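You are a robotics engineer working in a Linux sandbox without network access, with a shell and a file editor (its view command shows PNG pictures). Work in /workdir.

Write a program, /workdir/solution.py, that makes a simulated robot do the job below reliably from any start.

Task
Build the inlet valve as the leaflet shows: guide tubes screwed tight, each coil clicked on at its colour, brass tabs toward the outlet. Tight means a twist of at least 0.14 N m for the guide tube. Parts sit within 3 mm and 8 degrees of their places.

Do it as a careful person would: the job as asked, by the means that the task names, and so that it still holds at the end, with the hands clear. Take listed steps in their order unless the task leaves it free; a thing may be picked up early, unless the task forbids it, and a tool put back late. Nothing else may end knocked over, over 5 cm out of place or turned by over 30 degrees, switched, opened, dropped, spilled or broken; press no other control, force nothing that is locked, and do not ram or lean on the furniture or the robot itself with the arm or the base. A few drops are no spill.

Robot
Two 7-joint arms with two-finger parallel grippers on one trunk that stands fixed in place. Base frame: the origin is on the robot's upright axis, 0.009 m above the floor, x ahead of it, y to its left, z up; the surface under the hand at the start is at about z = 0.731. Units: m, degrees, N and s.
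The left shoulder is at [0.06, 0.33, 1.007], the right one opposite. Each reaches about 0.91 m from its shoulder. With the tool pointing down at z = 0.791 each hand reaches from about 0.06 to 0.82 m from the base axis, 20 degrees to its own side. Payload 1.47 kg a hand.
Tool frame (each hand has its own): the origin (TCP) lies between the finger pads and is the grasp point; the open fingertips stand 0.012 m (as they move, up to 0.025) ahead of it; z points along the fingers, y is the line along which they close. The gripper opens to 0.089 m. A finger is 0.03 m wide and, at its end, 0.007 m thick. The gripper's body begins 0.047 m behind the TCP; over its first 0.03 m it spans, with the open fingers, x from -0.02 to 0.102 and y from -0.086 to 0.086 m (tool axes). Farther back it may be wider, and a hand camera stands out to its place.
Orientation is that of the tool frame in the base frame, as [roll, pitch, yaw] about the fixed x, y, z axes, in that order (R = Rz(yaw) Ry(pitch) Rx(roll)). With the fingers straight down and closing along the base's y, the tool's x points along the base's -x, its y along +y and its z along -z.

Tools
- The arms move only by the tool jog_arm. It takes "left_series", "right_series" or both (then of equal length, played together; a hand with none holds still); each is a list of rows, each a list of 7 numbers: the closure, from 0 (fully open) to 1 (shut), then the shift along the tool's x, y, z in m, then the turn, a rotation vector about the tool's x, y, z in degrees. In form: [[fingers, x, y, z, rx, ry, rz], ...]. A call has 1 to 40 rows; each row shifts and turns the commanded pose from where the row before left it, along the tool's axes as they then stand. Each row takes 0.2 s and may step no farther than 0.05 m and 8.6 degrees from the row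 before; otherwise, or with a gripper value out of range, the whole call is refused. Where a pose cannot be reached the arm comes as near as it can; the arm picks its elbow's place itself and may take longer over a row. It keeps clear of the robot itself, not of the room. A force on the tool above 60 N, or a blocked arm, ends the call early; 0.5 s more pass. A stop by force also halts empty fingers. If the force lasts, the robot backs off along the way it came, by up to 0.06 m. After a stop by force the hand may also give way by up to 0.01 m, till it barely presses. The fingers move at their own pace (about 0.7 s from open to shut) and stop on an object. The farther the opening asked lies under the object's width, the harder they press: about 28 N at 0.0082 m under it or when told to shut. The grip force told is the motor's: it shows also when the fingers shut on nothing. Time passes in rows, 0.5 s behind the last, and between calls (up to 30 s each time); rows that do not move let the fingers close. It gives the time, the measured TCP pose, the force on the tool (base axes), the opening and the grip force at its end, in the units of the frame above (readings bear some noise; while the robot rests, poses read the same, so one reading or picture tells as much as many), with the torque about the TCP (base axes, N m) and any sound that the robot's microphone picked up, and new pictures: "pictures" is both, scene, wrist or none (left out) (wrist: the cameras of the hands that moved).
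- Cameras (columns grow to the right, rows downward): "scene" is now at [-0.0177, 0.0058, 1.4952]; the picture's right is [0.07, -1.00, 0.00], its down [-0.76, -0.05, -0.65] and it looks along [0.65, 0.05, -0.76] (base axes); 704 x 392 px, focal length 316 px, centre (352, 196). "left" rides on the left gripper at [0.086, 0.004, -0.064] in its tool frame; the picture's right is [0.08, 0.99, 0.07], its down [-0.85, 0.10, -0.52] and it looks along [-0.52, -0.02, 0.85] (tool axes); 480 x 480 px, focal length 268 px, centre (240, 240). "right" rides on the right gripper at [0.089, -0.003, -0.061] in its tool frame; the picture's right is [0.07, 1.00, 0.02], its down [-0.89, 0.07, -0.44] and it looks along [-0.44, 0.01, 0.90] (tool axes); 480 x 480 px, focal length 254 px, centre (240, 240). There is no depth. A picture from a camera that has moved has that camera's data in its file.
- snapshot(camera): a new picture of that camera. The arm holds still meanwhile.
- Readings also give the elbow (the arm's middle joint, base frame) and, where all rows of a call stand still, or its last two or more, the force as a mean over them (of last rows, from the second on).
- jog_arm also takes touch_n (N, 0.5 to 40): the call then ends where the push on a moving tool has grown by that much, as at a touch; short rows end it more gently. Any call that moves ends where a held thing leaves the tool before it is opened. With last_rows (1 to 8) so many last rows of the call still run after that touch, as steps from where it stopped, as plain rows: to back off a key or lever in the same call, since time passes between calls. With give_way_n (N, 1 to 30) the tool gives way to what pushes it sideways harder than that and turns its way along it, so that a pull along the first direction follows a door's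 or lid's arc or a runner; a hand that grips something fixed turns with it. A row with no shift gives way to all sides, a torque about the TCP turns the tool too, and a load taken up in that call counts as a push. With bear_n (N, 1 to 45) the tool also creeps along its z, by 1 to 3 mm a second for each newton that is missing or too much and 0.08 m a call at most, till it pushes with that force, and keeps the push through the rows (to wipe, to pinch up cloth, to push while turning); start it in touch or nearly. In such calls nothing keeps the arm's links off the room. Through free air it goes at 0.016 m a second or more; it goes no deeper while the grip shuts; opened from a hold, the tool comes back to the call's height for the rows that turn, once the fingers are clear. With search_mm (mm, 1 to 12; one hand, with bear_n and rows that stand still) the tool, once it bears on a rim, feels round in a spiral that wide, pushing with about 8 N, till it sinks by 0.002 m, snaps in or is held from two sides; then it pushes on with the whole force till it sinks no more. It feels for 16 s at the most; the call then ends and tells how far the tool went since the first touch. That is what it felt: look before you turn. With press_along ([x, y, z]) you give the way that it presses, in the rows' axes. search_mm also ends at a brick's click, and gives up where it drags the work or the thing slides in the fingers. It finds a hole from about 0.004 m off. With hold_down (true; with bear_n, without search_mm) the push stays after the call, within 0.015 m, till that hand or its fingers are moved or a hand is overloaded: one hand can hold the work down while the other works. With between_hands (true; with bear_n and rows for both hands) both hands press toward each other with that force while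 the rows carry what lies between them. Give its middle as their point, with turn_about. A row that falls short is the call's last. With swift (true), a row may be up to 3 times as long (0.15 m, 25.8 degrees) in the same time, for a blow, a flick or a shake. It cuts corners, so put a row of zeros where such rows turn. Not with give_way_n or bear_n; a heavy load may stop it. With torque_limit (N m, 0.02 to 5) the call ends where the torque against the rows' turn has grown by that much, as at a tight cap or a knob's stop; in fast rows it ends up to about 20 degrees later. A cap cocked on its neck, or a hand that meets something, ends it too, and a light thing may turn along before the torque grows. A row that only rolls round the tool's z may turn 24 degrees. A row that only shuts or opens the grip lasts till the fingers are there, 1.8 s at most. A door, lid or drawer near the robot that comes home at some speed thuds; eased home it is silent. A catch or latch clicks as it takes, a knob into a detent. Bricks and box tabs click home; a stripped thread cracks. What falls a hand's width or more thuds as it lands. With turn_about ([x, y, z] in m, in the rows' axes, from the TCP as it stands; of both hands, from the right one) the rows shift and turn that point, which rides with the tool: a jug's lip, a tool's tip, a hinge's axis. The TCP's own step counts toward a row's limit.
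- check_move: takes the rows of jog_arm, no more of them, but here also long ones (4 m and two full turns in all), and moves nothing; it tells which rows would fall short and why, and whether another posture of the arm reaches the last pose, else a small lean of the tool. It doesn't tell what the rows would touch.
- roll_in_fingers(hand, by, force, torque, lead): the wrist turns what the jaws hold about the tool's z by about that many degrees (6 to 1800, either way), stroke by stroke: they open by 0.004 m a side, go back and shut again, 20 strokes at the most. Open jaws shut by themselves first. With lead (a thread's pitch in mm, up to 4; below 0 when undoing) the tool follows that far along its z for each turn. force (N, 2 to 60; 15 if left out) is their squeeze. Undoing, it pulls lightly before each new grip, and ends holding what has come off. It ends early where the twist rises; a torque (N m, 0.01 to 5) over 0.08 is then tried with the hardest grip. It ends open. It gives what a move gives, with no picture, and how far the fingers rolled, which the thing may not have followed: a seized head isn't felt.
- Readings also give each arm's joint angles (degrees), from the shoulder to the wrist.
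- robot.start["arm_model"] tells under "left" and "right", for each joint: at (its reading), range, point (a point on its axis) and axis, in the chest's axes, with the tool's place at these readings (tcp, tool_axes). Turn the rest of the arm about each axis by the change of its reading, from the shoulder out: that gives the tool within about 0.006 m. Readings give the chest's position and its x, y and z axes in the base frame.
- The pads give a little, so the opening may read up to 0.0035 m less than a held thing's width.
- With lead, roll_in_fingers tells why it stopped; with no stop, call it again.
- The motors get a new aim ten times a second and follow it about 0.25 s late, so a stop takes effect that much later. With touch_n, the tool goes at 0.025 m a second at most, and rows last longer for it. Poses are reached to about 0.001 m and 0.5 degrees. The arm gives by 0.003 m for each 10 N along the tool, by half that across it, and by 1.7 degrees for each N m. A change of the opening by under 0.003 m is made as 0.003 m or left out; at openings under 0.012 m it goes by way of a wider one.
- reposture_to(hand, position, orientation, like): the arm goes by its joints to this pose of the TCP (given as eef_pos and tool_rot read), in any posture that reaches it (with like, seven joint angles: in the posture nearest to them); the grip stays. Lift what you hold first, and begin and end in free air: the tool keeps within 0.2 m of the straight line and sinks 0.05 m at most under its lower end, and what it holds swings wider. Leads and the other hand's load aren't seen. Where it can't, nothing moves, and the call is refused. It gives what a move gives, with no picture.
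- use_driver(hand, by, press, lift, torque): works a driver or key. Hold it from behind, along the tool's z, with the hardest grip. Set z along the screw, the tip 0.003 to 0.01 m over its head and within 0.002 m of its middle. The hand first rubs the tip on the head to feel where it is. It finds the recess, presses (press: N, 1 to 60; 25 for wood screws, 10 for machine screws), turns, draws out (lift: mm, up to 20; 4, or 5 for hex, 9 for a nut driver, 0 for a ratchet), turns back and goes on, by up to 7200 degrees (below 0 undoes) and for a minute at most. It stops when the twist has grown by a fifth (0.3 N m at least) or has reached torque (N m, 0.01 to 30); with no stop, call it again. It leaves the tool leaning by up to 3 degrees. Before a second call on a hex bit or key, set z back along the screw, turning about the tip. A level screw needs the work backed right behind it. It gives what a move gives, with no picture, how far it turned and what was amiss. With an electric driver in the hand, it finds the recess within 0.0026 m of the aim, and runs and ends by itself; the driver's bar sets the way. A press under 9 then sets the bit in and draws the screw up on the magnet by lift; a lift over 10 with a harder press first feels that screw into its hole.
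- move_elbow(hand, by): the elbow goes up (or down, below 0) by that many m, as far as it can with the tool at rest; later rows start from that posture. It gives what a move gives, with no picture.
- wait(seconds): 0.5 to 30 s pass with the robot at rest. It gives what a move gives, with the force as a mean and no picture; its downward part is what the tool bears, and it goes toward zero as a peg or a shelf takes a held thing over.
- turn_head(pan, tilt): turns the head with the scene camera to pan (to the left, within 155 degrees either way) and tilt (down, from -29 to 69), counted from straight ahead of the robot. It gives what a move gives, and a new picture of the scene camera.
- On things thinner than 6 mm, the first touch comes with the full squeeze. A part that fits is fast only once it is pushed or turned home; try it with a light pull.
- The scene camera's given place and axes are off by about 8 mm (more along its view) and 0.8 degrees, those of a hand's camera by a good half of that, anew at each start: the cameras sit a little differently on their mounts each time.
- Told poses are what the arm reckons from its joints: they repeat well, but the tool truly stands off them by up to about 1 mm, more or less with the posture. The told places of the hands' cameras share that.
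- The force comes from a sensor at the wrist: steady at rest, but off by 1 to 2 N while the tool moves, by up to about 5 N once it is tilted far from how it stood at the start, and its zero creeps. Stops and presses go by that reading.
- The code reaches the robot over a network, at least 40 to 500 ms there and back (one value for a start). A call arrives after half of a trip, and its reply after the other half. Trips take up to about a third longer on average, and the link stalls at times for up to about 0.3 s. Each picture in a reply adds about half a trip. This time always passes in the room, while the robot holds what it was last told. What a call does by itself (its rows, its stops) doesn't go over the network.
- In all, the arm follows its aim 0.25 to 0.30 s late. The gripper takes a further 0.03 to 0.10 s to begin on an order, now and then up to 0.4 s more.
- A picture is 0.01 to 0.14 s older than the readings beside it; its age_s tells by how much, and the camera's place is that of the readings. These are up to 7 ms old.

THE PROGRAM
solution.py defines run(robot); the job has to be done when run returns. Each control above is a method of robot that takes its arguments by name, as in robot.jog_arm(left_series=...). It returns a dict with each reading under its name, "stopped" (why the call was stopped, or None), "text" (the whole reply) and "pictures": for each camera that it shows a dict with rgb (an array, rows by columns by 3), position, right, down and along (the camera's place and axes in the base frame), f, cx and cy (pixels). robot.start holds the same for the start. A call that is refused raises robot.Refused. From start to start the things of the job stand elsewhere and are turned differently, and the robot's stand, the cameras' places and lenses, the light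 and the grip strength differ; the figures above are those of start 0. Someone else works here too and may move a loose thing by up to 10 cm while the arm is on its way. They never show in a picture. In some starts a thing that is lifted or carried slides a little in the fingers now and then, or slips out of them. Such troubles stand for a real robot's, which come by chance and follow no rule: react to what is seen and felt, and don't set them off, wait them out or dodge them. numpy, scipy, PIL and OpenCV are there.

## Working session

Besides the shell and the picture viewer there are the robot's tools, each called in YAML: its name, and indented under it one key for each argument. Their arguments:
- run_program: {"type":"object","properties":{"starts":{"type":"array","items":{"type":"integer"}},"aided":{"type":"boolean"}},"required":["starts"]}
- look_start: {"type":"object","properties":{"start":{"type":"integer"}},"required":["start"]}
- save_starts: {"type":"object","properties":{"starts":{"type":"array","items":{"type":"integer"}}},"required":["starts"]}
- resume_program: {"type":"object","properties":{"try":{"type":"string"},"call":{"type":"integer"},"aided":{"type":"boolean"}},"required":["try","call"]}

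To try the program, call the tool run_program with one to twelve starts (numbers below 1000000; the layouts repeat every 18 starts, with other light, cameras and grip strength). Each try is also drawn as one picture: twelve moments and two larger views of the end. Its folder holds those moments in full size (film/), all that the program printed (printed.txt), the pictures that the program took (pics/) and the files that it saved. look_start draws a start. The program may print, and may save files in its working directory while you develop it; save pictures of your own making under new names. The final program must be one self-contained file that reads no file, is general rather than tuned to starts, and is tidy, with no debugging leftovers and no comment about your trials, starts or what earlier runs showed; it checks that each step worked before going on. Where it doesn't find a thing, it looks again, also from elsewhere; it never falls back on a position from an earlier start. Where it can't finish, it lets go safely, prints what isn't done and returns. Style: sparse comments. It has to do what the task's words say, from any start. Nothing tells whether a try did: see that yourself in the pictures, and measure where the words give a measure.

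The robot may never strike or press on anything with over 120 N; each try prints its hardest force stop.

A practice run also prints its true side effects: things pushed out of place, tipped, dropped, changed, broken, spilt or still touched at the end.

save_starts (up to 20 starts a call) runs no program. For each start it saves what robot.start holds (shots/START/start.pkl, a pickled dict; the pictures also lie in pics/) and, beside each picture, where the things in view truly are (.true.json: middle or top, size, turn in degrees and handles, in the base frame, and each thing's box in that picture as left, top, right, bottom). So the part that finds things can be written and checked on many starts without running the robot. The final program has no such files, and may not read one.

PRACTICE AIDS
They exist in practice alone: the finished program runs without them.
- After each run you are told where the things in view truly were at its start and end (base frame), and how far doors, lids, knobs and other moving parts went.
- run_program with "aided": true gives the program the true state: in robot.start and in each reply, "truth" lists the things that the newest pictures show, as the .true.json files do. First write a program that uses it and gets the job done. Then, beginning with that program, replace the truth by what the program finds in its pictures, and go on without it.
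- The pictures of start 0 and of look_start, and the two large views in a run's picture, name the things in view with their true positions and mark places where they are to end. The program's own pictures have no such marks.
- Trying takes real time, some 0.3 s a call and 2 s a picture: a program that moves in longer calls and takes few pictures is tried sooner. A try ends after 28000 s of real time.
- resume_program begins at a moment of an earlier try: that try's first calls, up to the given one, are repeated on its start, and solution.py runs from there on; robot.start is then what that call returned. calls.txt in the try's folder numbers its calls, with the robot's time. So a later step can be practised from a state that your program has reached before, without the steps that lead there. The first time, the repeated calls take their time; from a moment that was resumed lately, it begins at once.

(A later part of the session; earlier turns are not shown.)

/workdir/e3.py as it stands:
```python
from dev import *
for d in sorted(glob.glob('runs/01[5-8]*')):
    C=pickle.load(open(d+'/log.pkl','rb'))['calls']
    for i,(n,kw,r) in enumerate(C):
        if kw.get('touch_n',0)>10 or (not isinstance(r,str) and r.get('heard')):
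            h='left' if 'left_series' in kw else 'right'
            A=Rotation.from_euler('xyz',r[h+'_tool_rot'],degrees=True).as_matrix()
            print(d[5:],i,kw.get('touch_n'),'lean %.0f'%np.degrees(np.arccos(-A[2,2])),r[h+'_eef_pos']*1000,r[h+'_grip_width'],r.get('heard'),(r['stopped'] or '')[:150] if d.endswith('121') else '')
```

```bash
cd /workdir && sed -i "s#runs/01\[5-8\]\*#runs/01[78]*#" e3.py && python e3.py
```

```text
017_start2 231 14 lean 0 [0.6221, 0.0359, 0.8532, 0.6221, 0.0359, 0.8532, 0.6221, 0.0359, 0.8532, 0.6221, 0.0359, 0.8532, 0.6221, 0.0359, 0.8532, 0.6221, 0.0359, 0.8532, 0.6221, 0.0359, 0.8532, 0.6221, 0.0359, 0.8532, 0.6221, 0.0359, 0.8532, 0.6221, 0.0359, 0.8532, 0.6221, 0.0359, 0.8532, 0.6221, 0.0359, 0.8532, 0.6221, 0.0359, 0.8532, 0.6221, 0.0359, 0.8532, 0.6221, 0.0359, 0.8532, 0.6221, 0.0359, 0.8532, 0.6221, 0.0359, 0.8532, 0.6221, 0.0359, 0.8532, 0.6221, 0.0359, 0.8532, 0.6221, 0.0359, 0.8532, 0.6221, 0.0359, 0.8532, 0.6221, 0.0359, 0.8532, 0.6221, 0.0359, 0.8532, 0.6221, 0.0359, 0.8532, 0.6221, 0.0359, 0.8532, 0.6221, 0.0359, 0.8532, 0.6221, 0.0359, 0.8532, 0.6221, 0.0359, 0.8532, 0.6221, 0.0359, 0.8532, 0.6221, 0.0359, 0.8532, 0.6221, 0.0359, 0.8532, 0.6221, 0.0359, 0.8532, 0.6221, 0.0359, 0.8532, 0.6221, 0.0359, 0.8532, 0.6221, 0.0359, 0.8532, 0.6221, 0.0359, 0.8532, 0.6221, 0.0359, 0.8532, 0.6221, 0.0359, 0.8532, 0.6221, 0.0359, 0.8532, 0.6221, 0.0359, 0.8532, 0.6221, 0.0359, 0.8532, 0.6221, 0.0359, 0.8532, 0.6221, 0.0359, 0.8532, 0.6221, 0.0359, 0.8532, 0.6221, 0.0359, 0.8532, 0.6221, 0.0359, 0.8532, 0.6221, 0.0359, 0.8532, 0.6221, 0.0359, 0.8532, 0.6221, 0.0359, 0.8532, 0.6221, 0.0359, 0.8532, 0.6221, 0.0359, 0.8532, 0.6221, 0.0359, 0.8532, 0.6221, 0.0359, 0.8532, 0.6221, 0.0359, 0.8532, 0.6221, 0.0359, 0.8532, 0.6221, 0.0359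, 0.8532, 0.6221, 0.0359, 0.8532, 0.6221, 0.0359, 0.8532, 0.6221, 0.0359, 0.8532, 0.6221, 0.0359, 0.8532, 0.6221, 0.0359, 0.8532, 0.6221, 0.0359, 0.8532, 0.6221, 0.0359, 0.8532, 0.6221, 0.0359, 0.8532, 0.6221, 0.0359, 0.8532, 0.6221, 0.0359, 0.8532, 0.6221, 0.0359, 0.8532, 0.6221, 0.0359, 0.8532, 0.6221, 0.0359, 0.8532, 0.6221, 0.0359, 0.8532, 0.6221, 0.0359, 0.8532, 0.6221, 0.0359, 0.8532, 0.6221, 0.0359, 0.8532, 0.6221, 0.0359, 0.8532, 0.6221, 0.0359, 0.8532, 0.6221, 0.0359, 0.8532, 0.6221, 0.0359, 0.8532, 0.6221, 0.0359, 0.8532, 0.6221, 0.0359, 0.8532, 0.6221, 0.0359, 0.8532, 0.6221, 0.0359, 0.8532, 0.6221, 0.0359, 0.8532, 0.6221, 0.0359, 0.8532, 0.6221, 0.0359, 0.8532, 0.6221, 0.0359, 0.8532, 0.6221, 0.0359, 0.8532, 0.6221, 0.0359, 0.8532, 0.6221, 0.0359, 0.8532, 0.6221, 0.0359, 0.8532, 0.6221, 0.0359, 0.8532, 0.6221, 0.0359, 0.8532, 0.6221, 0.0359, 0.8532, 0.6221, 0.0359, 0.8532, 0.6221, 0.0359, 0.8532, 0.6221, 0.0359, 0.8532, 0.6221, 0.0359, 0.8532, 0.6221, 0.0359, 0.8532, 0.6221, 0.0359, 0.8532, 0.6221, 0.0359, 0.8532, 0.6221, 0.0359, 0.8532, 0.6221, 0.0359, 0.8532, 0.6221, 0.0359, 0.8532, 0.6221, 0.0359, 0.8532, 0.6221, 0.0359, 0.8532, 0.6221, 0.0359, 0.8532, 0.6221, 0.0359, 0.8532, 0.6221, 0.0359, 0.8532, 0.6221, 0.0359, 0.8532, 0.6221, 0.0359, 0.8532, 0.6221, 0.0359, 0.8532, 0.6221, 0.0359, 0.8532, 0.6221, 0.0359, 0.8532, 0.6221, 0.0359, 0.8532, 0.6221, 0.0359, 0.8532, 0.6221, 0.0359, 0.8532, 0.6221, 0.0359, 0.8532, 0.6221, 0.0359, 0.8532, 0.6221, 0.0359, 0.8532, 0.6221, 0.0359, 0.8532, 0.6221, 0.0359, 0.8532, 0.6221, 0.0359, 0.8532, 0.6221, 0.0359, 0.8532, 0.6221, 0.0359, 0.8532, 0.6221, 0.0359, 0.8532, 0.6221, 0.0359, 0.8532, 0.6221, 0.0359, 0.8532, 0.6221, 0.0359, 0.8532, 0.6221, 0.0359, 0.8532, 0.6221, 0.0359, 0.8532, 0.6221, 0.0359, 0.8532, 0.6221, 0.0359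, 0.8532, 0.6221, 0.0359, 0.8532, 0.6221, 0.0359, 0.8532, 0.6221, 0.0359, 0.8532, 0.6221, 0.0359, 0.8532, 0.6221, 0.0359, 0.8532, 0.6221, 0.0359, 0.8532, 0.6221, 0.0359, 0.8532, 0.6221, 0.0359, 0.8532, 0.6221, 0.0359, 0.8532, 0.6221, 0.0359, 0.8532, 0.6221, 0.0359, 0.8532, 0.6221, 0.0359, 0.8532, 0.6221, 0.0359, 0.8532, 0.6221, 0.0359, 0.8532, 0.6221, 0.0359, 0.8532, 0.6221, 0.0359, 0.8532, 0.6221, 0.0359, 0.8532, 0.6221, 0.0359, 0.8532, 0.6221, 0.0359, 0.8532, 0.6221, 0.0359, 0.8532, 0.6221, 0.0359, 0.8532, 0.6221, 0.0359, 0.8532, 0.6221, 0.0359, 0.8532, 0.6221, 0.0359, 0.8532, 0.6221, 0.0359, 0.8532, 0.6221, 0.0359, 0.8532, 0.6221, 0.0359, 0.8532, 0.6221, 0.0359, 0.8532, 0.6221, 0.0359, 0.8532, 0.6221, 0.0359, 0.8532, 0.6221, 0.0359, 0.8532, 0.6221, 0.0359, 0.8532, 0.6221, 0.0359, 0.8532, 0.6221, 0.0359, 0.8532, 0.6221, 0.0359, 0.8532, 0.6221, 0.0359, 0.8532, 0.6221, 0.0359, 0.8532, 0.6221, 0.0359, 0.8532, 0.6221, 0.0359, 0.8532, 0.6221, 0.0359, 0.8532, 0.6221, 0.0359, 0.8532, 0.6221, 0.0359, 0.8532, 0.6221, 0.0359, 0.8532, 0.6221, 0.0359, 0.8532, 0.6221, 0.0359, 0.8532, 0.6221, 0.0359, 0.8532, 0.6221, 0.0359, 0.8532, 0.6221, 0.0359, 0.8532, 0.6221, 0.0359, 0.8532, 0.6221, 0.0359, 0.8532, 0.6221, 0.0359, 0.8532, 0.6221, 0.0359, 0.8532, 0.6221, 0.0359, 0.8532, 0.6221, 0.0359, 0.8532, 0.6221, 0.0359, 0.8532, 0.6221, 0.0359, 0.8532, 0.6221, 0.0359, 0.8532, 0.6221, 0.0359, 0.8532, 0.6221, 0.0359, 0.8532, 0.6221, 0.0359, 0.8532, 0.6221, 0.0359, 0.8532, 0.6221, 0.0359, 0.8532, 0.6221, 0.0359, 0.8532, 0.6221, 0.0359, 0.8532, 0.6221, 0.0359, 0.8532, 0.6221, 0.0359, 0.8532, 0.6221, 0.0359, 0.8532, 0.6221, 0.0359, 0.8532, 0.6221, 0.0359, 0.8532, 0.6221, 0.0359, 0.8532, 0.6221, 0.0359, 0.8532, 0.6221, 0.0359, 0.8532, 0.6221, 0.0359, 0.8532, 0.6221, 0.0359, 0.8532, 0.6221, 0.0359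, 0.8532, 0.6221, 0.0359, 0.8532, 0.6221, 0.0359, 0.8532, 0.6221, 0.0359, 0.8532, 0.6221, 0.0359, 0.8532, 0.6221, 0.0359, 0.8532, 0.6221, 0.0359, 0.8532, 0.6221, 0.0359, 0.8532, 0.6221, 0.0359, 0.8532, 0.6221, 0.0359, 0.8532, 0.6221, 0.0359, 0.8532, 0.6221, 0.0359, 0.8532, 0.6221, 0.0359, 0.8532, 0.6221, 0.0359, 0.8532, 0.6221, 0.0359, 0.8532, 0.6221, 0.0359, 0.8532, 0.6221, 0.0359, 0.8532, 0.6221, 0.0359, 0.8532, 0.6221, 0.0359, 0.8532, 0.6221, 0.0359, 0.8532, 0.6221, 0.0359, 0.8532, 0.6221, 0.0359, 0.8532, 0.6221, 0.0359, 0.8532, 0.6221, 0.0359, 0.8532, 0.6221, 0.0359, 0.8532, 0.6221, 0.0359, 0.8532, 0.6221, 0.0359, 0.8532, 0.6221, 0.0359, 0.8532, 0.6221, 0.0359, 0.8532, 0.6221, 0.0359, 0.8532, 0.6221, 0.0359, 0.8532, 0.6221, 0.0359, 0.8532, 0.6221, 0.0359, 0.8532, 0.6221, 0.0359, 0.8532, 0.6221, 0.0359, 0.8532, 0.6221, 0.0359, 0.8532, 0.6221, 0.0359, 0.8532, 0.6221, 0.0359, 0.8532, 0.6221, 0.0359, 0.8532, 0.6221, 0.0359, 0.8532, 0.6221, 0.0359, 0.8532, 0.6221, 0.0359, 0.8532, 0.6221, 0.0359, 0.8532, 0.6221, 0.0359, 0.8532, 0.6221, 0.0359, 0.8532, 0.6221, 0.0359, 0.8532, 0.6221, 0.0359, 0.8532, 0.6221, 0.0359, 0.8532, 0.6221, 0.0359, 0.8532, 0.6221, 0.0359, 0.8532, 0.6221, 0.0359, 0.8532, 0.6221, 0.0359, 0.8532, 0.6221, 0.0359, 0.8532, 0.6221, 0.0359, 0.8532, 0.6221, 0.0359, 0.8532, 0.6221, 0.0359, 0.8532, 0.6221, 0.0359, 0.8532, 0.6221, 0.0359, 0.8532, 0.6221, 0.0359, 0.8532, 0.6221, 0.0359, 0.8532, 0.6221, 0.0359, 0.8532, 0.6221, 0.0359, 0.8532, 0.6221, 0.0359, 0.8532, 0.6221, 0.0359, 0.8532, 0.6221, 0.0359, 0.8532, 0.6221, 0.0359, 0.8532, 0.6221, 0.0359, 0.8532, 0.6221, 0.0359, 0.8532, 0.6221, 0.0359, 0.8532, 0.6221, 0.0359, 0.8532, 0.6221, 0.0359, 0.8532, 0.6221, 0.0359, 0.8532, 0.6221, 0.0359, 0.8532, 0.6221, 0.0359, 0.8532, 0.6221, 0.0359, 0.8532, 0.6221, 0.0359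, 0.8532, 0.6221, 0.0359, 0.8532, 0.6221, 0.0359, 0.8532, 0.6221, 0.0359, 0.8532, 0.6221, 0.0359, 0.8532, 0.6221, 0.0359, 0.8532, 0.6221, 0.0359, 0.8532, 0.6221, 0.0359, 0.8532, 0.6221, 0.0359, 0.8532, 0.6221, 0.0359, 0.8532, 0.6221, 0.0359, 0.8532, 0.6221, 0.0359, 0.8532, 0.6221, 0.0359, 0.8532, 0.6221, 0.0359, 0.8532, 0.6221, 0.0359, 0.8532, 0.6221, 0.0359, 0.8532, 0.6221, 0.0359, 0.8532, 0.6221, 0.0359, 0.8532, 0.6221, 0.0359, 0.8532, 0.6221, 0.0359, 0.8532, 0.6221, 0.0359, 0.8532, 0.6221, 0.0359, 0.8532, 0.6221, 0.0359, 0.8532, 0.6221, 0.0359, 0.8532, 0.6221, 0.0359, 0.8532, 0.6221, 0.0359, 0.8532, 0.6221, 0.0359, 0.8532, 0.6221, 0.0359, 0.8532, 0.6221, 0.0359, 0.8532, 0.6221, 0.0359, 0.8532, 0.6221, 0.0359, 0.8532, 0.6221, 0.0359, 0.8532, 0.6221, 0.0359, 0.8532, 0.6221, 0.0359, 0.8532, 0.6221, 0.0359, 0.8532, 0.6221, 0.0359, 0.8532, 0.6221, 0.0359, 0.8532, 0.6221, 0.0359, 0.8532, 0.6221, 0.0359, 0.8532, 0.6221, 0.0359, 0.8532, 0.6221, 0.0359, 0.8532, 0.6221, 0.0359, 0.8532, 0.6221, 0.0359, 0.8532, 0.6221, 0.0359, 0.8532, 0.6221, 0.0359, 0.8532, 0.6221, 0.0359, 0.8532, 0.6221, 0.0359, 0.8532, 0.6221, 0.0359, 0.8532, 0.6221, 0.0359, 0.8532, 0.6221, 0.0359, 0.8532, 0.6221, 0.0359, 0.8532, 0.6221, 0.0359, 0.8532, 0.6221, 0.0359, 0.8532, 0.6221, 0.0359, 0.8532, 0.6221, 0.0359, 0.8532, 0.6221, 0.0359, 0.8532, 0.6221, 0.0359, 0.8532, 0.6221, 0.0359, 0.8532, 0.6221, 0.0359, 0.8532, 0.6221, 0.0359, 0.8532, 0.6221, 0.0359, 0.8532, 0.6221, 0.0359, 0.8532, 0.6221, 0.0359, 0.8532, 0.6221, 0.0359, 0.8532, 0.6221, 0.0359, 0.8532, 0.6221, 0.0359, 0.8532, 0.6221, 0.0359, 0.8532, 0.6221, 0.0359, 0.8532, 0.6221, 0.0359, 0.8532, 0.6221, 0.0359, 0.8532, 0.6221, 0.0359, 0.8532, 0.6221, 0.0359, 0.8532, 0.6221, 0.0359, 0.8532, 0.6221, 0.0359, 0.8532, 0.6221, 0.0359, 0.8532, 0.6221, 0.0359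, 0.8532, 0.6221, 0.0359, 0.8532, 0.6221, 0.0359, 0.8532, 0.6221, 0.0359, 0.8532, 0.6221, 0.0359, 0.8532, 0.6221, 0.0359, 0.8532, 0.6221, 0.0359, 0.8532, 0.6221, 0.0359, 0.8532, 0.6221, 0.0359, 0.8532, 0.6221, 0.0359, 0.8532, 0.6221, 0.0359, 0.8532, 0.6221, 0.0359, 0.8532, 0.6221, 0.0359, 0.8532, 0.6221, 0.0359, 0.8532, 0.6221, 0.0359, 0.8532, 0.6221, 0.0359, 0.8532, 0.6221, 0.0359, 0.8532, 0.6221, 0.0359, 0.8532, 0.6221, 0.0359, 0.8532, 0.6221, 0.0359, 0.8532, 0.6221, 0.0359, 0.8532, 0.6221, 0.0359, 0.8532, 0.6221, 0.0359, 0.8532, 0.6221, 0.0359, 0.8532, 0.6221, 0.0359, 0.8532, 0.6221, 0.0359, 0.8532, 0.6221, 0.0359, 0.8532, 0.6221, 0.0359, 0.8532, 0.6221, 0.0359, 0.8532, 0.6221, 0.0359, 0.8532, 0.6221, 0.0359, 0.8532, 0.6221, 0.0359, 0.8532, 0.6221, 0.0359, 0.8532, 0.6221, 0.0359, 0.8532, 0.6221, 0.0359, 0.8532, 0.6221, 0.0359, 0.8532, 0.6221, 0.0359, 0.8532, 0.6221, 0.0359, 0.8532, 0.6221, 0.0359, 0.8532, 0.6221, 0.0359, 0.8532, 0.6221, 0.0359, 0.8532, 0.6221, 0.0359, 0.8532, 0.6221, 0.0359, 0.8532, 0.6221, 0.0359, 0.8532, 0.6221, 0.0359, 0.8532, 0.6221, 0.0359, 0.8532, 0.6221, 0.0359, 0.8532, 0.6221, 0.0359, 0.8532, 0.6221, 0.0359, 0.8532, 0.6221, 0.0359, 0.8532, 0.6221, 0.0359, 0.8532, 0.6221, 0.0359, 0.8532, 0.6221, 0.0359, 0.8532, 0.6221, 0.0359, 0.8532, 0.6221, 0.0359, 0.8532, 0.6221, 0.0359, 0.8532, 0.6221, 0.0359, 0.8532, 0.6221, 0.0359, 0.8532, 0.6221, 0.0359, 0.8532, 0.6221, 0.0359, 0.8532, 0.6221, 0.0359, 0.8532, 0.6221, 0.0359, 0.8532, 0.6221, 0.0359, 0.8532, 0.6221, 0.0359, 0.8532, 0.6221, 0.0359, 0.8532, 0.6221, 0.0359, 0.8532, 0.6221, 0.0359, 0.8532, 0.6221, 0.0359, 0.8532, 0.6221, 0.0359, 0.8532, 0.6221, 0.0359, 0.8532, 0.6221, 0.0359, 0.8532, 0.6221, 0.0359, 0.8532, 0.6221, 0.0359, 0.8532, 0.6221, 0.0359, 0.8532, 0.6221, 0.0359, 0.8532, 0.6221, 0.0359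, 0.8532, 0.6221, 0.0359, 0.8532, 0.6221, 0.0359, 0.8532, 0.6221, 0.0359, 0.8532, 0.6221, 0.0359, 0.8532, 0.6221, 0.0359, 0.8532, 0.6221, 0.0359, 0.8532, 0.6221, 0.0359, 0.8532, 0.6221, 0.0359, 0.8532, 0.6221, 0.0359, 0.8532, 0.6221, 0.0359, 0.8532, 0.6221, 0.0359, 0.8532, 0.6221, 0.0359, 0.8532, 0.6221, 0.0359, 0.8532, 0.6221, 0.0359, 0.8532, 0.6221, 0.0359, 0.8532, 0.6221, 0.0359, 0.8532, 0.6221, 0.0359, 0.8532, 0.6221, 0.0359, 0.8532, 0.6221, 0.0359, 0.8532, 0.6221, 0.0359, 0.8532, 0.6221, 0.0359, 0.8532, 0.6221, 0.0359, 0.8532, 0.6221, 0.0359, 0.8532, 0.6221, 0.0359, 0.8532, 0.6221, 0.0359, 0.8532, 0.6221, 0.0359, 0.8532, 0.6221, 0.0359, 0.8532, 0.6221, 0.0359, 0.8532, 0.6221, 0.0359, 0.8532, 0.6221, 0.0359, 0.8532, 0.6221, 0.0359, 0.8532, 0.6221, 0.0359, 0.8532, 0.6221, 0.0359, 0.8532, 0.6221, 0.0359, 0.8532, 0.6221, 0.0359, 0.8532, 0.6221, 0.0359, 0.8532, 0.6221, 0.0359, 0.8532, 0.6221, 0.0359, 0.8532, 0.6221, 0.0359, 0.8532, 0.6221, 0.0359, 0.8532, 0.6221, 0.0359, 0.8532, 0.6221, 0.0359, 0.8532, 0.6221, 0.0359, 0.8532, 0.6221, 0.0359, 0.8532, 0.6221, 0.0359, 0.8532, 0.6221, 0.0359, 0.8532, 0.6221, 0.0359, 0.8532, 0.6221, 0.0359, 0.8532, 0.6221, 0.0359, 0.8532, 0.6221, 0.0359, 0.8532, 0.6221, 0.0359, 0.8532, 0.6221, 0.0359, 0.8532, 0.6221, 0.0359, 0.8532, 0.6221, 0.0359, 0.8532, 0.6221, 0.0359, 0.8532, 0.6221, 0.0359, 0.8532, 0.6221, 0.0359, 0.8532, 0.6221, 0.0359, 0.8532, 0.6221, 0.0359, 0.8532, 0.6221, 0.0359, 0.8532, 0.6221, 0.0359, 0.8532, 0.6221, 0.0359, 0.8532, 0.6221, 0.0359, 0.8532, 0.6221, 0.0359, 0.8532, 0.6221, 0.0359, 0.8532, 0.6221, 0.0359, 0.8532, 0.6221, 0.0359, 0.8532, 0.6221, 0.0359, 0.8532, 0.6221, 0.0359, 0.8532, 0.6221, 0.0359, 0.8532, 0.6221, 0.0359, 0.8532, 0.6221, 0.0359, 0.8532, 0.6221, 0.0359, 0.8532, 0.6221, 0.0359, 0.8532, 0.6221, 0.0359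, 0.8532, 0.6221, 0.0359, 0.8532, 0.6221, 0.0359, 0.8532, 0.6221, 0.0359, 0.8532, 0.6221, 0.0359, 0.8532, 0.6221, 0.0359, 0.8532, 0.6221, 0.0359, 0.8532, 0.6221, 0.0359, 0.8532, 0.6221, 0.0359, 0.8532, 0.6221, 0.0359, 0.8532, 0.6221, 0.0359, 0.8532, 0.6221, 0.0359, 0.8532, 0.6221, 0.0359, 0.8532, 0.6221, 0.0359, 0.8532, 0.6221, 0.0359, 0.8532, 0.6221, 0.0359, 0.8532, 0.6221, 0.0359, 0.8532, 0.6221, 0.0359, 0.8532, 0.6221, 0.0359, 0.8532, 0.6221, 0.0359, 0.8532, 0.6221, 0.0359, 0.8532, 0.6221, 0.0359, 0.8532, 0.6221, 0.0359, 0.8532, 0.6221, 0.0359, 0.8532, 0.6221, 0.0359, 0.8532, 0.6221, 0.0359, 0.8532, 0.6221, 0.0359, 0.8532, 0.6221, 0.0359, 0.8532, 0.6221, 0.0359, 0.8532, 0.6221, 0.0359, 0.8532, 0.6221, 0.0359, 0.8532, 0.6221, 0.0359, 0.8532, 0.6221, 0.0359, 0.8532, 0.6221, 0.0359, 0.8532, 0.6221, 0.0359, 0.8532, 0.6221, 0.0359, 0.8532, 0.6221, 0.0359, 0.8532, 0.6221, 0.0359, 0.8532, 0.6221, 0.0359, 0.8532, 0.6221, 0.0359, 0.8532, 0.6221, 0.0359, 0.8532, 0.6221, 0.0359, 0.8532, 0.6221, 0.0359, 0.8532, 0.6221, 0.0359, 0.8532, 0.6221, 0.0359, 0.8532, 0.6221, 0.0359, 0.8532, 0.6221, 0.0359, 0.8532, 0.6221, 0.0359, 0.8532, 0.6221, 0.0359, 0.8532, 0.6221, 0.0359, 0.8532, 0.6221, 0.0359, 0.8532, 0.6221, 0.0359, 0.8532, 0.6221, 0.0359, 0.8532, 0.6221, 0.0359, 0.8532, 0.6221, 0.0359, 0.8532, 0.6221, 0.0359, 0.8532, 0.6221, 0.0359, 0.8532, 0.6221, 0.0359, 0.8532, 0.6221, 0.0359, 0.8532, 0.6221, 0.0359, 0.8532, 0.6221, 0.0359, 0.8532, 0.6221, 0.0359, 0.8532, 0.6221, 0.0359, 0.8532, 0.6221, 0.0359, 0.8532, 0.6221, 0.0359, 0.8532, 0.6221, 0.0359, 0.8532, 0.6221, 0.0359, 0.8532, 0.6221, 0.0359, 0.8532, 0.6221, 0.0359, 0.8532, 0.6221, 0.0359, 0.8532, 0.6221, 0.0359, 0.8532, 0.6221, 0.0359, 0.8532, 0.6221, 0.0359, 0.8532, 0.6221, 0.0359, 0.8532, 0.6221, 0.0359, 0.8532, 0.6221, 0.0359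, 0.8532, 0.6221, 0.0359, 0.8532, 0.6221, 0.0359, 0.8532, 0.6221, 0.0359, 0.8532, 0.6221, 0.0359, 0.8532, 0.6221, 0.0359, 0.8532, 0.6221, 0.0359, 0.8532, 0.6221, 0.0359, 0.8532, 0.6221, 0.0359, 0.8532, 0.6221, 0.0359, 0.8532, 0.6221, 0.0359, 0.8532, 0.6221, 0.0359, 0.8532, 0.6221, 0.0359, 0.8532, 0.6221, 0.0359, 0.8532, 0.6221, 0.0359, 0.8532, 0.6221, 0.0359, 0.8532, 0.6221, 0.0359, 0.8532, 0.6221, 0.0359, 0.8532, 0.6221, 0.0359, 0.8532, 0.6221, 0.0359, 0.8532, 0.6221, 0.0359, 0.8532, 0.6221, 0.0359, 0.8532, 0.6221, 0.0359, 0.8532, 0.6221, 0.0359, 0.8532, 0.6221, 0.0359, 0.8532, 0.6221, 0.0359, 0.8532, 0.6221, 0.0359, 0.8532, 0.6221, 0.0359, 0.8532, 0.6221, 0.0359, 0.8532, 0.6221, 0.0359, 0.8532, 0.6221, 0.0359, 0.8532, 0.6221, 0.0359, 0.8532, 0.6221, 0.0359, 0.8532, 0.6221, 0.0359, 0.8532, 0.6221, 0.0359, 0.8532, 0.6221, 0.0359, 0.8532, 0.6221, 0.0359, 0.8532, 0.6221, 0.0359, 0.8532, 0.6221, 0.0359, 0.8532, 0.6221, 0.0359, 0.8532, 0.6221, 0.0359, 0.8532, 0.6221, 0.0359, 0.8532, 0.6221, 0.0359, 0.8532, 0.6221, 0.0359, 0.8532, 0.6221, 0.0359, 0.8532, 0.6221, 0.0359, 0.8532, 0.6221, 0.0359, 0.8532, 0.6221, 0.0359, 0.8532, 0.6221, 0.0359, 0.8532, 0.6221, 0.0359, 0.8532, 0.6221, 0.0359, 0.8532, 0.6221, 0.0359, 0.8532, 0.6221, 0.0359, 0.8532, 0.6221, 0.0359, 0.8532, 0.6221, 0.0359, 0.8532, 0.6221, 0.0359, 0.8532, 0.6221, 0.0359, 0.8532, 0.6221, 0.0359, 0.8532, 0.6221, 0.0359, 0.8532, 0.6221, 0.0359, 0.8532, 0.6221, 0.0359, 0.8532, 0.6221, 0.0359, 0.8532, 0.6221, 0.0359, 0.8532, 0.6221, 0.0359, 0.8532, 0.6221, 0.0359, 0.8532, 0.6221, 0.0359, 0.8532, 0.6221, 0.0359, 0.8532, 0.6221, 0.0359, 0.8532, 0.6221, 0.0359, 0.8532, 0.6221, 0.0359, 0.8532, 0.6221, 0.0359, 0.8532, 0.6221, 0.0359, 0.8532, 0.6221, 0.0359, 0.8532, 0.6221, 0.0359, 0.8532, 0.6221, 0.0359, 0.8532, 0.6221, 0.0359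, 0.8532, 0.6221, 0.0359, 0.8532, 0.6221, 0.0359, 0.8532, 0.6221, 0.0359, 0.8532, 0.6221, 0.0359, 0.8532, 0.6221, 0.0359, 0.8532, 0.6221, 0.0359, 0.8532, 0.6221, 0.0359, 0.8532, 0.6221, 0.0359, 0.8532, 0.6221, 0.0359, 0.8532, 0.6221, 0.0359, 0.8532, 0.6221, 0.0359, 0.8532, 0.6221, 0.0359, 0.8532, 0.6221, 0.0359, 0.8532, 0.6221, 0.0359, 0.8532, 0.6221, 0.0359, 0.8532, 0.6221, 0.0359, 0.8532, 0.6221, 0.0359, 0.8532, 0.6221, 0.0359, 0.8532, 0.6221, 0.0359, 0.8532, 0.6221, 0.0359, 0.8532, 0.6221, 0.0359, 0.8532, 0.6221, 0.0359, 0.8532, 0.6221, 0.0359, 0.8532, 0.6221, 0.0359, 0.8532, 0.6221, 0.0359, 0.8532, 0.6221, 0.0359, 0.8532, 0.6221, 0.0359, 0.8532, 0.6221, 0.0359, 0.8532, 0.6221, 0.0359, 0.8532, 0.6221, 0.0359, 0.8532, 0.6221, 0.0359, 0.8532, 0.6221, 0.0359, 0.8532, 0.6221, 0.0359, 0.8532, 0.6221, 0.0359, 0.8532, 0.6221, 0.0359, 0.8532, 0.6221, 0.0359, 0.8532, 0.6221, 0.0359, 0.8532, 0.6221, 0.0359, 0.8532, 0.6221, 0.0359, 0.8532, 0.6221, 0.0359, 0.8532, 0.6221, 0.0359, 0.8532, 0.6221, 0.0359, 0.8532, 0.6221, 0.0359, 0.8532, 0.6221, 0.0359, 0.8532, 0.6221, 0.0359, 0.8532, 0.6221, 0.0359, 0.8532, 0.6221, 0.0359, 0.8532, 0.6221, 0.0359, 0.8532, 0.6221, 0.0359, 0.8532, 0.6221, 0.0359, 0.8532, 0.6221, 0.0359, 0.8532, 0.6221, 0.0359, 0.8532, 0.6221, 0.0359, 0.8532, 0.6221, 0.0359, 0.8532, 0.6221, 0.0359, 0.8532, 0.6221, 0.0359, 0.8532, 0.6221, 0.0359, 0.8532, 0.6221, 0.0359, 0.8532, 0.6221, 0.0359, 0.8532, 0.6221, 0.0359, 0.8532, 0.6221, 0.0359, 0.8532, 0.6221, 0.0359, 0.8532, 0.6221, 0.0359, 0.8532, 0.6221, 0.0359, 0.8532, 0.6221, 0.0359, 0.8532, 0.6221, 0.0359, 0.8532, 0.6221, 0.0359, 0.8532, 0.6221, 0.0359, 0.8532, 0.6221, 0.0359, 0.8532, 0.6221, 0.0359, 0.8532, 0.6221, 0.0359, 0.8532, 0.6221, 0.0359, 0.8532, 0.6221, 0.0359, 0.8532, 0.6221, 0.0359, 0.8532, 0.6221, 0.0359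, 0.8532, 0.6221, 0.0359, 0.8532, 0.6221, 0.0359, 0.8532, 0.6221, 0.0359, 0.8532, 0.6221, 0.0359, 0.8532, 0.6221, 0.0359, 0.8532, 0.6221, 0.0359, 0.8532, 0.6221, 0.0359, 0.8532, 0.6221, 0.0359, 0.8532, 0.6221, 0.0359, 0.8532, 0.6221, 0.0359, 0.8532, 0.6221, 0.0359, 0.8532, 0.6221, 0.0359, 0.8532, 0.6221, 0.0359, 0.8532, 0.6221, 0.0359, 0.8532, 0.6221, 0.0359, 0.8532, 0.6221, 0.0359, 0.8532, 0.6221, 0.0359, 0.8532, 0.6221, 0.0359, 0.8532, 0.6221, 0.0359, 0.8532, 0.6221, 0.0359, 0.8532, 0.6221, 0.0359, 0.8532, 0.6221, 0.0359, 0.8532, 0.6221, 0.0359, 0.8532, 0.6221, 0.0359, 0.8532, 0.6221, 0.0359, 0.8532, 0.6221, 0.0359, 0.8532, 0.6221, 0.0359, 0.8532, 0.6221, 0.0359, 0.8532, 0.6221, 0.0359, 0.8532, 0.6221, 0.0359, 0.8532, 0.6221, 0.0359, 0.8532, 0.6221, 0.0359, 0.8532, 0.6221, 0.0359, 0.8532, 0.6221, 0.0359, 0.8532, 0.6221, 0.0359, 0.8532, 0.6221, 0.0359, 0.8532, 0.6221, 0.0359, 0.8532, 0.6221, 0.0359, 0.8532, 0.6221, 0.0359, 0.8532, 0.6221, 0.0359, 0.8532, 0.6221, 0.0359, 0.8532, 0.6221, 0.0359, 0.8532, 0.6221, 0.0359, 0.8532, 0.6221, 0.0359, 0.8532, 0.6221, 0.0359, 0.8532, 0.6221, 0.0359, 0.8532, 0.6221, 0.0359, 0.8532, 0.6221, 0.0359, 0.8532, 0.6221, 0.0359, 0.8532, 0.6221, 0.0359, 0.8532, 0.6221, 0.0359, 0.8532, 0.6221, 0.0359, 0.8532, 0.6221, 0.0359, 0.8532, 0.6221, 0.0359, 0.8532, 0.6221, 0.0359, 0.8532, 0.6221, 0.0359, 0.8532, 0.6221, 0.0359, 0.8532, 0.6221, 0.0359, 0.8532, 0.6221, 0.0359, 0.8532, 0.6221, 0.0359, 0.8532, 0.6221, 0.0359, 0.8532, 0.6221, 0.0359, 0.8532, 0.6221, 0.0359, 0.8532, 0.6221, 0.0359, 0.8532, 0.6221, 0.0359, 0.8532, 0.6221, 0.0359, 0.8532, 0.6221, 0.0359, 0.8532, 0.6221, 0.0359, 0.8532, 0.6221, 0.0359, 0.8532, 0.6221, 0.0359, 0.8532, 0.6221, 0.0359, 0.8532, 0.6221, 0.0359, 0.8532, 0.6221, 0.0359, 0.8532, 0.6221, 0.0359, 0.8532, 0.6221, 0.0359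, 0.8532, 0.6221, 0.0359, 0.8532, 0.6221, 0.0359, 0.8532, 0.6221, 0.0359, 0.8532, 0.6221, 0.0359, 0.8532, 0.6221, 0.0359, 0.8532, 0.6221, 0.0359, 0.8532, 0.6221, 0.0359, 0.8532, 0.6221, 0.0359, 0.8532, 0.6221, 0.0359, 0.8532, 0.6221, 0.0359, 0.8532, 0.6221, 0.0359, 0.8532, 0.6221, 0.0359, 0.8532, 0.6221, 0.0359, 0.8532, 0.6221, 0.0359, 0.8532, 0.6221, 0.0359, 0.8532, 0.6221, 0.0359, 0.8532, 0.6221, 0.0359, 0.8532, 0.6221, 0.0359, 0.8532, 0.6221, 0.0359, 0.8532, 0.6221, 0.0359, 0.8532, 0.6221, 0.0359, 0.8532, 0.6221, 0.0359, 0.8532, 0.6221, 0.0359, 0.8532, 0.6221, 0.0359, 0.8532, 0.6221, 0.0359, 0.8532, 0.6221, 0.0359, 0.8532, 0.6221, 0.0359, 0.8532, 0.6221, 0.0359, 0.8532, 0.6221, 0.0359, 0.8532, 0.6221, 0.0359, 0.8532, 0.6221, 0.0359, 0.8532, 0.6221, 0.0359, 0.8532, 0.6221, 0.0359, 0.8532, 0.6221, 0.0359, 0.8532, 0.6221, 0.0359, 0.8532, 0.6221, 0.0359, 0.8532, 0.6221, 0.0359, 0.8532, 0.6221, 0.0359, 0.8532, 0.6221, 0.0359, 0.8532, 0.6221, 0.0359, 0.8532, 0.6221, 0.0359, 0.8532, 0.6221, 0.0359, 0.8532, 0.6221, 0.0359, 0.8532, 0.6221, 0.0359, 0.8532, 0.6221, 0.0359, 0.8532, 0.6221, 0.0359, 0.8532, 0.6221, 0.0359, 0.8532, 0.6221, 0.0359, 0.8532, 0.6221, 0.0359, 0.8532, 0.6221, 0.0359, 0.8532, 0.6221, 0.0359, 0.8532, 0.6221, 0.0359, 0.8532, 0.6221, 0.0359, 0.8532, 0.6221, 0.0359, 0.8532, 0.6221, 0.0359, 0.8532, 0.6221, 0.0359, 0.8532, 0.6221, 0.0359, 0.8532, 0.6221, 0.0359, 0.8532, 0.6221, 0.0359, 0.8532, 0.6221, 0.0359, 0.8532, 0.6221, 0.0359, 0.8532, 0.6221, 0.0359, 0.8532, 0.6221, 0.0359, 0.8532, 0.6221, 0.0359, 0.8532, 0.6221, 0.0359, 0.8532, 0.6221, 0.0359, 0.8532, 0.6221, 0.0359, 0.8532, 0.6221, 0.0359, 0.8532, 0.6221, 0.0359, 0.8532, 0.6221, 0.0359, 0.8532, 0.6221, 0.0359, 0.8532, 0.6221, 0.0359, 0.8532, 0.6221, 0.0359, 0.8532, 0.6221, 0.0359, 0.8532, 0.6221, 0.0359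, 0.8532, 0.6221, 0.0359, 0.8532, 0.6221, 0.0359, 0.8532, 0.6221, 0.0359, 0.8532, 0.6221, 0.0359, 0.8532, 0.6221, 0.0359, 0.8532, 0.6221, 0.0359, 0.8532, 0.6221, 0.0359, 0.8532, 0.6221, 0.0359, 0.8532, 0.6221, 0.0359, 0.8532, 0.6221, 0.0359, 0.8532, 0.6221, 0.0359, 0.8532, 0.6221, 0.0359, 0.8532, 0.6221, 0.0359, 0.8532, 0.6221, 0.0359, 0.8532, 0.6221, 0.0359, 0.8532, 0.6221, 0.0359, 0.8532, 0.6221, 0.0359, 0.8532, 0.6221, 0.0359, 0.8532, 0.6221, 0.0359, 0.8532, 0.6221, 0.0359, 0.8532, 0.6221, 0.0359, 0.8532, 0.6221, 0.0359, 0.8532, 0.6221, 0.0359, 0.8532, 0.6221, 0.0359, 0.8532, 0.6221, 0.0359, 0.8532, 0.6221, 0.0359, 0.8532, 0.6221, 0.0359, 0.8532, 0.6221, 0.0359, 0.8532, 0.6221, 0.0359, 0.8532, 0.6221, 0.0359, 0.8532, 0.6221, 0.0359, 0.8532, 0.6221, 0.0359, 0.8532, 0.6221, 0.0359, 0.8532, 0.6221, 0.0359, 0.8532, 0.6221, 0.0359, 0.8532, 0.6221, 0.0359, 0.8532, 0.6221, 0.0359, 0.8532, 0.6221, 0.0359, 0.8532, 0.6221, 0.0359, 0.8532, 0.6221, 0.0359, 0.8532, 0.6221, 0.0359, 0.8532, 0.6221, 0.0359, 0.8532, 0.6221, 0.0359, 0.8532, 0.6221, 0.0359, 0.8532, 0.6221, 0.0359, 0.8532, 0.6221, 0.0359, 0.8532, 0.6221, 0.0359, 0.8532, 0.6221, 0.0359, 0.8532, 0.6221, 0.0359, 0.8532, 0.6221, 0.0359, 0.8532, 0.6221, 0.0359, 0.8532, 0.6221, 0.0359, 0.8532, 0.6221, 0.0359, 0.8532, 0.6221, 0.0359, 0.8532, 0.6221, 0.0359, 0.8532, 0.6221, 0.0359, 0.8532, 0.6221, 0.0359, 0.8532, 0.6221, 0.0359, 0.8532, 0.6221, 0.0359, 0.8532, 0.6221, 0.0359, 0.8532, 0.6221, 0.0359, 0.8532, 0.6221, 0.0359, 0.8532, 0.6221, 0.0359, 0.8532, 0.6221, 0.0359, 0.8532, 0.6221, 0.0359, 0.8532, 0.6221, 0.0359, 0.8532, 0.6221, 0.0359, 0.8532, 0.6221, 0.0359, 0.8532, 0.6221, 0.0359, 0.8532, 0.6221, 0.0359, 0.8532, 0.6221, 0.0359, 0.8532, 0.6221, 0.0359, 0.8532, 0.6221, 0.0359, 0.8532, 0.6221, 0.0359, 0.8532, 0.6221, 0.0359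, 0.8532, 0.6221, 0.0359, 0.8532, 0.6221, 0.0359, 0.8532, 0.6221, 0.0359, 0.8532, 0.6221, 0.0359, 0.8532, 0.6221, 0.0359, 0.8532, 0.6221, 0.0359, 0.8532, 0.6221, 0.0359, 0.8532, 0.6221, 0.0359, 0.8532, 0.6221, 0.0359, 0.8532, 0.6221, 0.0359, 0.8532, 0.6221, 0.0359, 0.8532, 0.6221, 0.0359, 0.8532, 0.6221, 0.0359, 0.8532, 0.6221, 0.0359, 0.8532, 0.6221, 0.0359, 0.8532, 0.6221, 0.0359, 0.8532, 0.6221, 0.0359, 0.8532, 0.6221, 0.0359, 0.8532, 0.6221, 0.0359, 0.8532, 0.6221, 0.0359, 0.8532, 0.6221, 0.0359, 0.8532, 0.6221, 0.0359, 0.8532, 0.6221, 0.0359, 0.8532, 0.6221, 0.0359, 0.8532, 0.6221, 0.0359, 0.8532, 0.6221, 0.0359, 0.8532, 0.6221, 0.0359, 0.8532, 0.6221, 0.0359, 0.8532, 0.6221, 0.0359, 0.8532, 0.6221, 0.0359, 0.8532, 0.6221, 0.0359, 0.8532, 0.6221, 0.0359, 0.8532, 0.6221, 0.0359, 0.8532, 0.6221, 0.0359, 0.8532, 0.6221, 0.0359, 0.8532, 0.6221, 0.0359, 0.8532, 0.6221, 0.0359, 0.8532, 0.6221, 0.0359, 0.8532, 0.6221, 0.0359, 0.8532, 0.6221, 0.0359, 0.8532, 0.6221, 0.0359, 0.8532, 0.6221, 0.0359, 0.8532, 0.6221, 0.0359, 0.8532, 0.6221, 0.0359, 0.8532] 0.0189 None 
< truncated lines 2-29 >
....0228, 0.8488, 0.7116, 0.0228, 0.8488, 0.7116, 0.0228, 0.8488, 0.7116, 0.0228, 0.8488, 0.7116, 0.0228, 0.8488, 0.7116, 0.0228, 0.8488, 0.7116, 0.0228, 0.8488, 0.7116, 0.0228, 0.8488, 0.7116, 0.0228, 0.8488, 0.7116, 0.0228, 0.8488, 0.7116, 0.0228, 0.8488, 0.7116, 0.0228, 0.8488, 0.7116, 0.0228, 0.8488, 0.7116, 0.0228, 0.8488, 0.7116, 0.0228, 0.8488, 0.7116, 0.0228, 0.8488, 0.7116, 0.0228, 0.8488, 0.7116, 0.0228, 0.8488, 0.7116, 0.0228, 0.8488, 0.7116, 0.0228, 0.8488, 0.7116, 0.0228, 0.8488, 0.7116, 0.0228, 0.8488, 0.7116, 0.0228, 0.8488, 0.7116, 0.0228, 0.8488, 0.7116, 0.0228, 0.8488, 0.7116, 0.0228, 0.8488, 0.7116, 0.0228, 0.8488, 0.7116, 0.0228, 0.8488, 0.7116, 0.0228, 0.8488, 0.7116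, 0.0228, 0.8488, 0.7116, 0.0228, 0.8488, 0.7116, 0.0228, 0.8488, 0.7116, 0.0228, 0.8488, 0.7116, 0.0228, 0.8488, 0.7116, 0.0228, 0.8488, 0.7116, 0.0228, 0.8488, 0.7116, 0.0228, 0.8488, 0.7116, 0.0228, 0.8488, 0.7116, 0.0228, 0.8488, 0.7116, 0.0228, 0.8488, 0.7116, 0.0228, 0.8488, 0.7116, 0.0228, 0.8488, 0.7116, 0.0228, 0.8488, 0.7116, 0.0228, 0.8488, 0.7116, 0.0228, 0.8488, 0.7116, 0.0228, 0.8488, 0.7116, 0.0228, 0.8488, 0.7116, 0.0228, 0.8488, 0.7116, 0.0228, 0.8488, 0.7116, 0.0228, 0.8488, 0.7116, 0.0228, 0.8488, 0.7116, 0.0228, 0.8488, 0.7116, 0.0228, 0.8488, 0.7116, 0.0228, 0.8488, 0.7116, 0.0228, 0.8488, 0.7116, 0.0228, 0.8488, 0.7116, 0.0228, 0.8488, 0.7116, 0.0228, 0.8488, 0.7116, 0.0228, 0.8488, 0.7116, 0.0228, 0.8488, 0.7116, 0.0228, 0.8488, 0.7116, 0.0228, 0.8488, 0.7116, 0.0228, 0.8488, 0.7116, 0.0228, 0.8488, 0.7116, 0.0228, 0.8488, 0.7116, 0.0228, 0.8488, 0.7116, 0.0228, 0.8488, 0.7116, 0.0228, 0.8488, 0.7116, 0.0228, 0.8488, 0.7116, 0.0228, 0.8488, 0.7116, 0.0228, 0.8488, 0.7116, 0.0228, 0.8488, 0.7116, 0.0228, 0.8488, 0.7116, 0.0228, 0.8488, 0.7116, 0.0228, 0.8488, 0.7116, 0.0228, 0.8488, 0.7116, 0.0228, 0.8488, 0.7116, 0.0228, 0.8488, 0.7116, 0.0228, 0.8488, 0.7116, 0.0228, 0.8488, 0.7116, 0.0228, 0.8488, 0.7116, 0.0228, 0.8488, 0.7116, 0.0228, 0.8488, 0.7116, 0.0228, 0.8488, 0.7116, 0.0228, 0.8488, 0.7116, 0.0228, 0.8488, 0.7116, 0.0228, 0.8488, 0.7116, 0.0228, 0.8488, 0.7116, 0.0228, 0.8488, 0.7116, 0.0228, 0.8488, 0.7116, 0.0228, 0.8488, 0.7116, 0.0228, 0.8488, 0.7116, 0.0228, 0.8488, 0.7116, 0.0228, 0.8488, 0.7116, 0.0228, 0.8488, 0.7116, 0.0228, 0.8488, 0.7116, 0.0228, 0.8488, 0.7116, 0.0228, 0.8488, 0.7116, 0.0228, 0.8488, 0.7116, 0.0228, 0.8488, 0.7116, 0.0228, 0.8488, 0.7116, 0.0228, 0.8488, 0.7116, 0.0228, 0.8488, 0.7116, 0.0228, 0.8488, 0.7116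, 0.0228, 0.8488, 0.7116, 0.0228, 0.8488, 0.7116, 0.0228, 0.8488, 0.7116, 0.0228, 0.8488, 0.7116, 0.0228, 0.8488, 0.7116, 0.0228, 0.8488, 0.7116, 0.0228, 0.8488, 0.7116, 0.0228, 0.8488, 0.7116, 0.0228, 0.8488, 0.7116, 0.0228, 0.8488, 0.7116, 0.0228, 0.8488, 0.7116, 0.0228, 0.8488, 0.7116, 0.0228, 0.8488, 0.7116, 0.0228, 0.8488, 0.7116, 0.0228, 0.8488, 0.7116, 0.0228, 0.8488, 0.7116, 0.0228, 0.8488, 0.7116, 0.0228, 0.8488, 0.7116, 0.0228, 0.8488, 0.7116, 0.0228, 0.8488, 0.7116, 0.0228, 0.8488, 0.7116, 0.0228, 0.8488, 0.7116, 0.0228, 0.8488, 0.7116, 0.0228, 0.8488, 0.7116, 0.0228, 0.8488, 0.7116, 0.0228, 0.8488, 0.7116, 0.0228, 0.8488, 0.7116, 0.0228, 0.8488, 0.7116, 0.0228, 0.8488, 0.7116, 0.0228, 0.8488, 0.7116, 0.0228, 0.8488, 0.7116, 0.0228, 0.8488, 0.7116, 0.0228, 0.8488, 0.7116, 0.0228, 0.8488, 0.7116, 0.0228, 0.8488, 0.7116, 0.0228, 0.8488, 0.7116, 0.0228, 0.8488, 0.7116, 0.0228, 0.8488, 0.7116, 0.0228, 0.8488, 0.7116, 0.0228, 0.8488, 0.7116, 0.0228, 0.8488, 0.7116, 0.0228, 0.8488, 0.7116, 0.0228, 0.8488, 0.7116, 0.0228, 0.8488, 0.7116, 0.0228, 0.8488, 0.7116, 0.0228, 0.8488, 0.7116, 0.0228, 0.8488, 0.7116, 0.0228, 0.8488, 0.7116, 0.0228, 0.8488, 0.7116, 0.0228, 0.8488, 0.7116, 0.0228, 0.8488, 0.7116, 0.0228, 0.8488, 0.7116, 0.0228, 0.8488, 0.7116, 0.0228, 0.8488, 0.7116, 0.0228, 0.8488, 0.7116, 0.0228, 0.8488, 0.7116, 0.0228, 0.8488, 0.7116, 0.0228, 0.8488, 0.7116, 0.0228, 0.8488, 0.7116, 0.0228, 0.8488, 0.7116, 0.0228, 0.8488, 0.7116, 0.0228, 0.8488, 0.7116, 0.0228, 0.8488, 0.7116, 0.0228, 0.8488, 0.7116, 0.0228, 0.8488, 0.7116, 0.0228, 0.8488, 0.7116, 0.0228, 0.8488, 0.7116, 0.0228, 0.8488, 0.7116, 0.0228, 0.8488, 0.7116, 0.0228, 0.8488, 0.7116, 0.0228, 0.8488, 0.7116, 0.0228, 0.8488, 0.7116, 0.0228, 0.8488, 0.7116, 0.0228, 0.8488, 0.7116, 0.0228, 0.8488, 0.7116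, 0.0228, 0.8488, 0.7116, 0.0228, 0.8488, 0.7116, 0.0228, 0.8488, 0.7116, 0.0228, 0.8488, 0.7116, 0.0228, 0.8488, 0.7116, 0.0228, 0.8488, 0.7116, 0.0228, 0.8488, 0.7116, 0.0228, 0.8488, 0.7116, 0.0228, 0.8488, 0.7116, 0.0228, 0.8488, 0.7116, 0.0228, 0.8488, 0.7116, 0.0228, 0.8488, 0.7116, 0.0228, 0.8488, 0.7116, 0.0228, 0.8488, 0.7116, 0.0228, 0.8488, 0.7116, 0.0228, 0.8488, 0.7116, 0.0228, 0.8488, 0.7116, 0.0228, 0.8488, 0.7116, 0.0228, 0.8488, 0.7116, 0.0228, 0.8488, 0.7116, 0.0228, 0.8488, 0.7116, 0.0228, 0.8488, 0.7116, 0.0228, 0.8488, 0.7116, 0.0228, 0.8488, 0.7116, 0.0228, 0.8488, 0.7116, 0.0228, 0.8488, 0.7116, 0.0228, 0.8488, 0.7116, 0.0228, 0.8488, 0.7116, 0.0228, 0.8488, 0.7116, 0.0228, 0.8488, 0.7116, 0.0228, 0.8488, 0.7116, 0.0228, 0.8488, 0.7116, 0.0228, 0.8488, 0.7116, 0.0228, 0.8488, 0.7116, 0.0228, 0.8488, 0.7116, 0.0228, 0.8488, 0.7116, 0.0228, 0.8488, 0.7116, 0.0228, 0.8488, 0.7116, 0.0228, 0.8488, 0.7116, 0.0228, 0.8488, 0.7116, 0.0228, 0.8488, 0.7116, 0.0228, 0.8488, 0.7116, 0.0228, 0.8488, 0.7116, 0.0228, 0.8488, 0.7116, 0.0228, 0.8488, 0.7116, 0.0228, 0.8488, 0.7116, 0.0228, 0.8488, 0.7116, 0.0228, 0.8488, 0.7116, 0.0228, 0.8488, 0.7116, 0.0228, 0.8488, 0.7116, 0.0228, 0.8488, 0.7116, 0.0228, 0.8488, 0.7116, 0.0228, 0.8488, 0.7116, 0.0228, 0.8488, 0.7116, 0.0228, 0.8488, 0.7116, 0.0228, 0.8488, 0.7116, 0.0228, 0.8488, 0.7116, 0.0228, 0.8488, 0.7116, 0.0228, 0.8488, 0.7116, 0.0228, 0.8488, 0.7116, 0.0228, 0.8488, 0.7116, 0.0228, 0.8488, 0.7116, 0.0228, 0.8488] 0.016 None stopped in row 18 (left hand): the force on the tool changed by as much as was asked; the commanded pose now lies on the row's line, as far along as t
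```

```bash
cd /workdir && sed -i "s#r\[h+'_eef_pos'\]\*1000#r[h+'_eef_pos'][2]#;s#,(r\['stopped'\] or '')\[:150\] if d.endswith('121') else ''##" e3.py && python e3.py | cut -c1-100 | head -40
```

```text
017_start2 231 14 lean 0 0.8532 0.0189 None
017_start2 232 22 lean 0 0.8531 0.0189 None
017_start2 233 31 lean 0 0.8522 0.0189 snap
017_start2 253 14 lean 0 0.8532 0.0189 None
017_start2 254 22 lean 0 0.8532 0.0189 None
017_start2 255 31 lean 0 0.8532 0.0192 None
017_start2 256 40 lean 0 0.852 0.014 snap
018_start108 212 14 lean 0 0.8527 0.0211 snap
018_start108 243 14 lean 0 0.8537 0.0211 None
018_start108 244 22 lean 0 0.8537 0.0211 None
018_start108 245 31 lean 0 0.8525 0.0178 snap
018_start109 226 14 lean 0 0.8589 0.0212 None
018_start109 227 22 lean 0 0.8577 0.0212 snap
018_start109 257 14 lean 6 0.8603 0.0212 None
018_start109 258 22 lean 6 0.8591 0.0208 snap
018_start111 249 14 lean 6 0.8623 0.0203 None
018_start111 250 22 lean 6 0.8622 0.0203 None
018_start111 251 31 lean 6 0.8613 0.0203 snap
018_start111 292 14 lean 0 0.8608 0.0203 None
018_start111 293 22 lean 0 0.8599 0.0203 snap
018_start112 260 14 lean 12 0.8572 0.0209 None
018_start112 261 22 lean 12 0.8571 0.0209 None
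018_start112 262 31 lean 12 0.8559 0.0209 snap
018_start112 422 14 lean 0 0.8554 0.0212 None
018_start112 423 22 lean 0 0.8542 0.0212 snap
018_start121 332 14 lean 12 0.8488 0.0191 None
018_start121 333 22 lean 12 0.8488 0.0191 None
018_start121 334 31 lean 12 0.8488 0.016 None
018_start121 335 40 lean 12 0.8488 0.016 None
```

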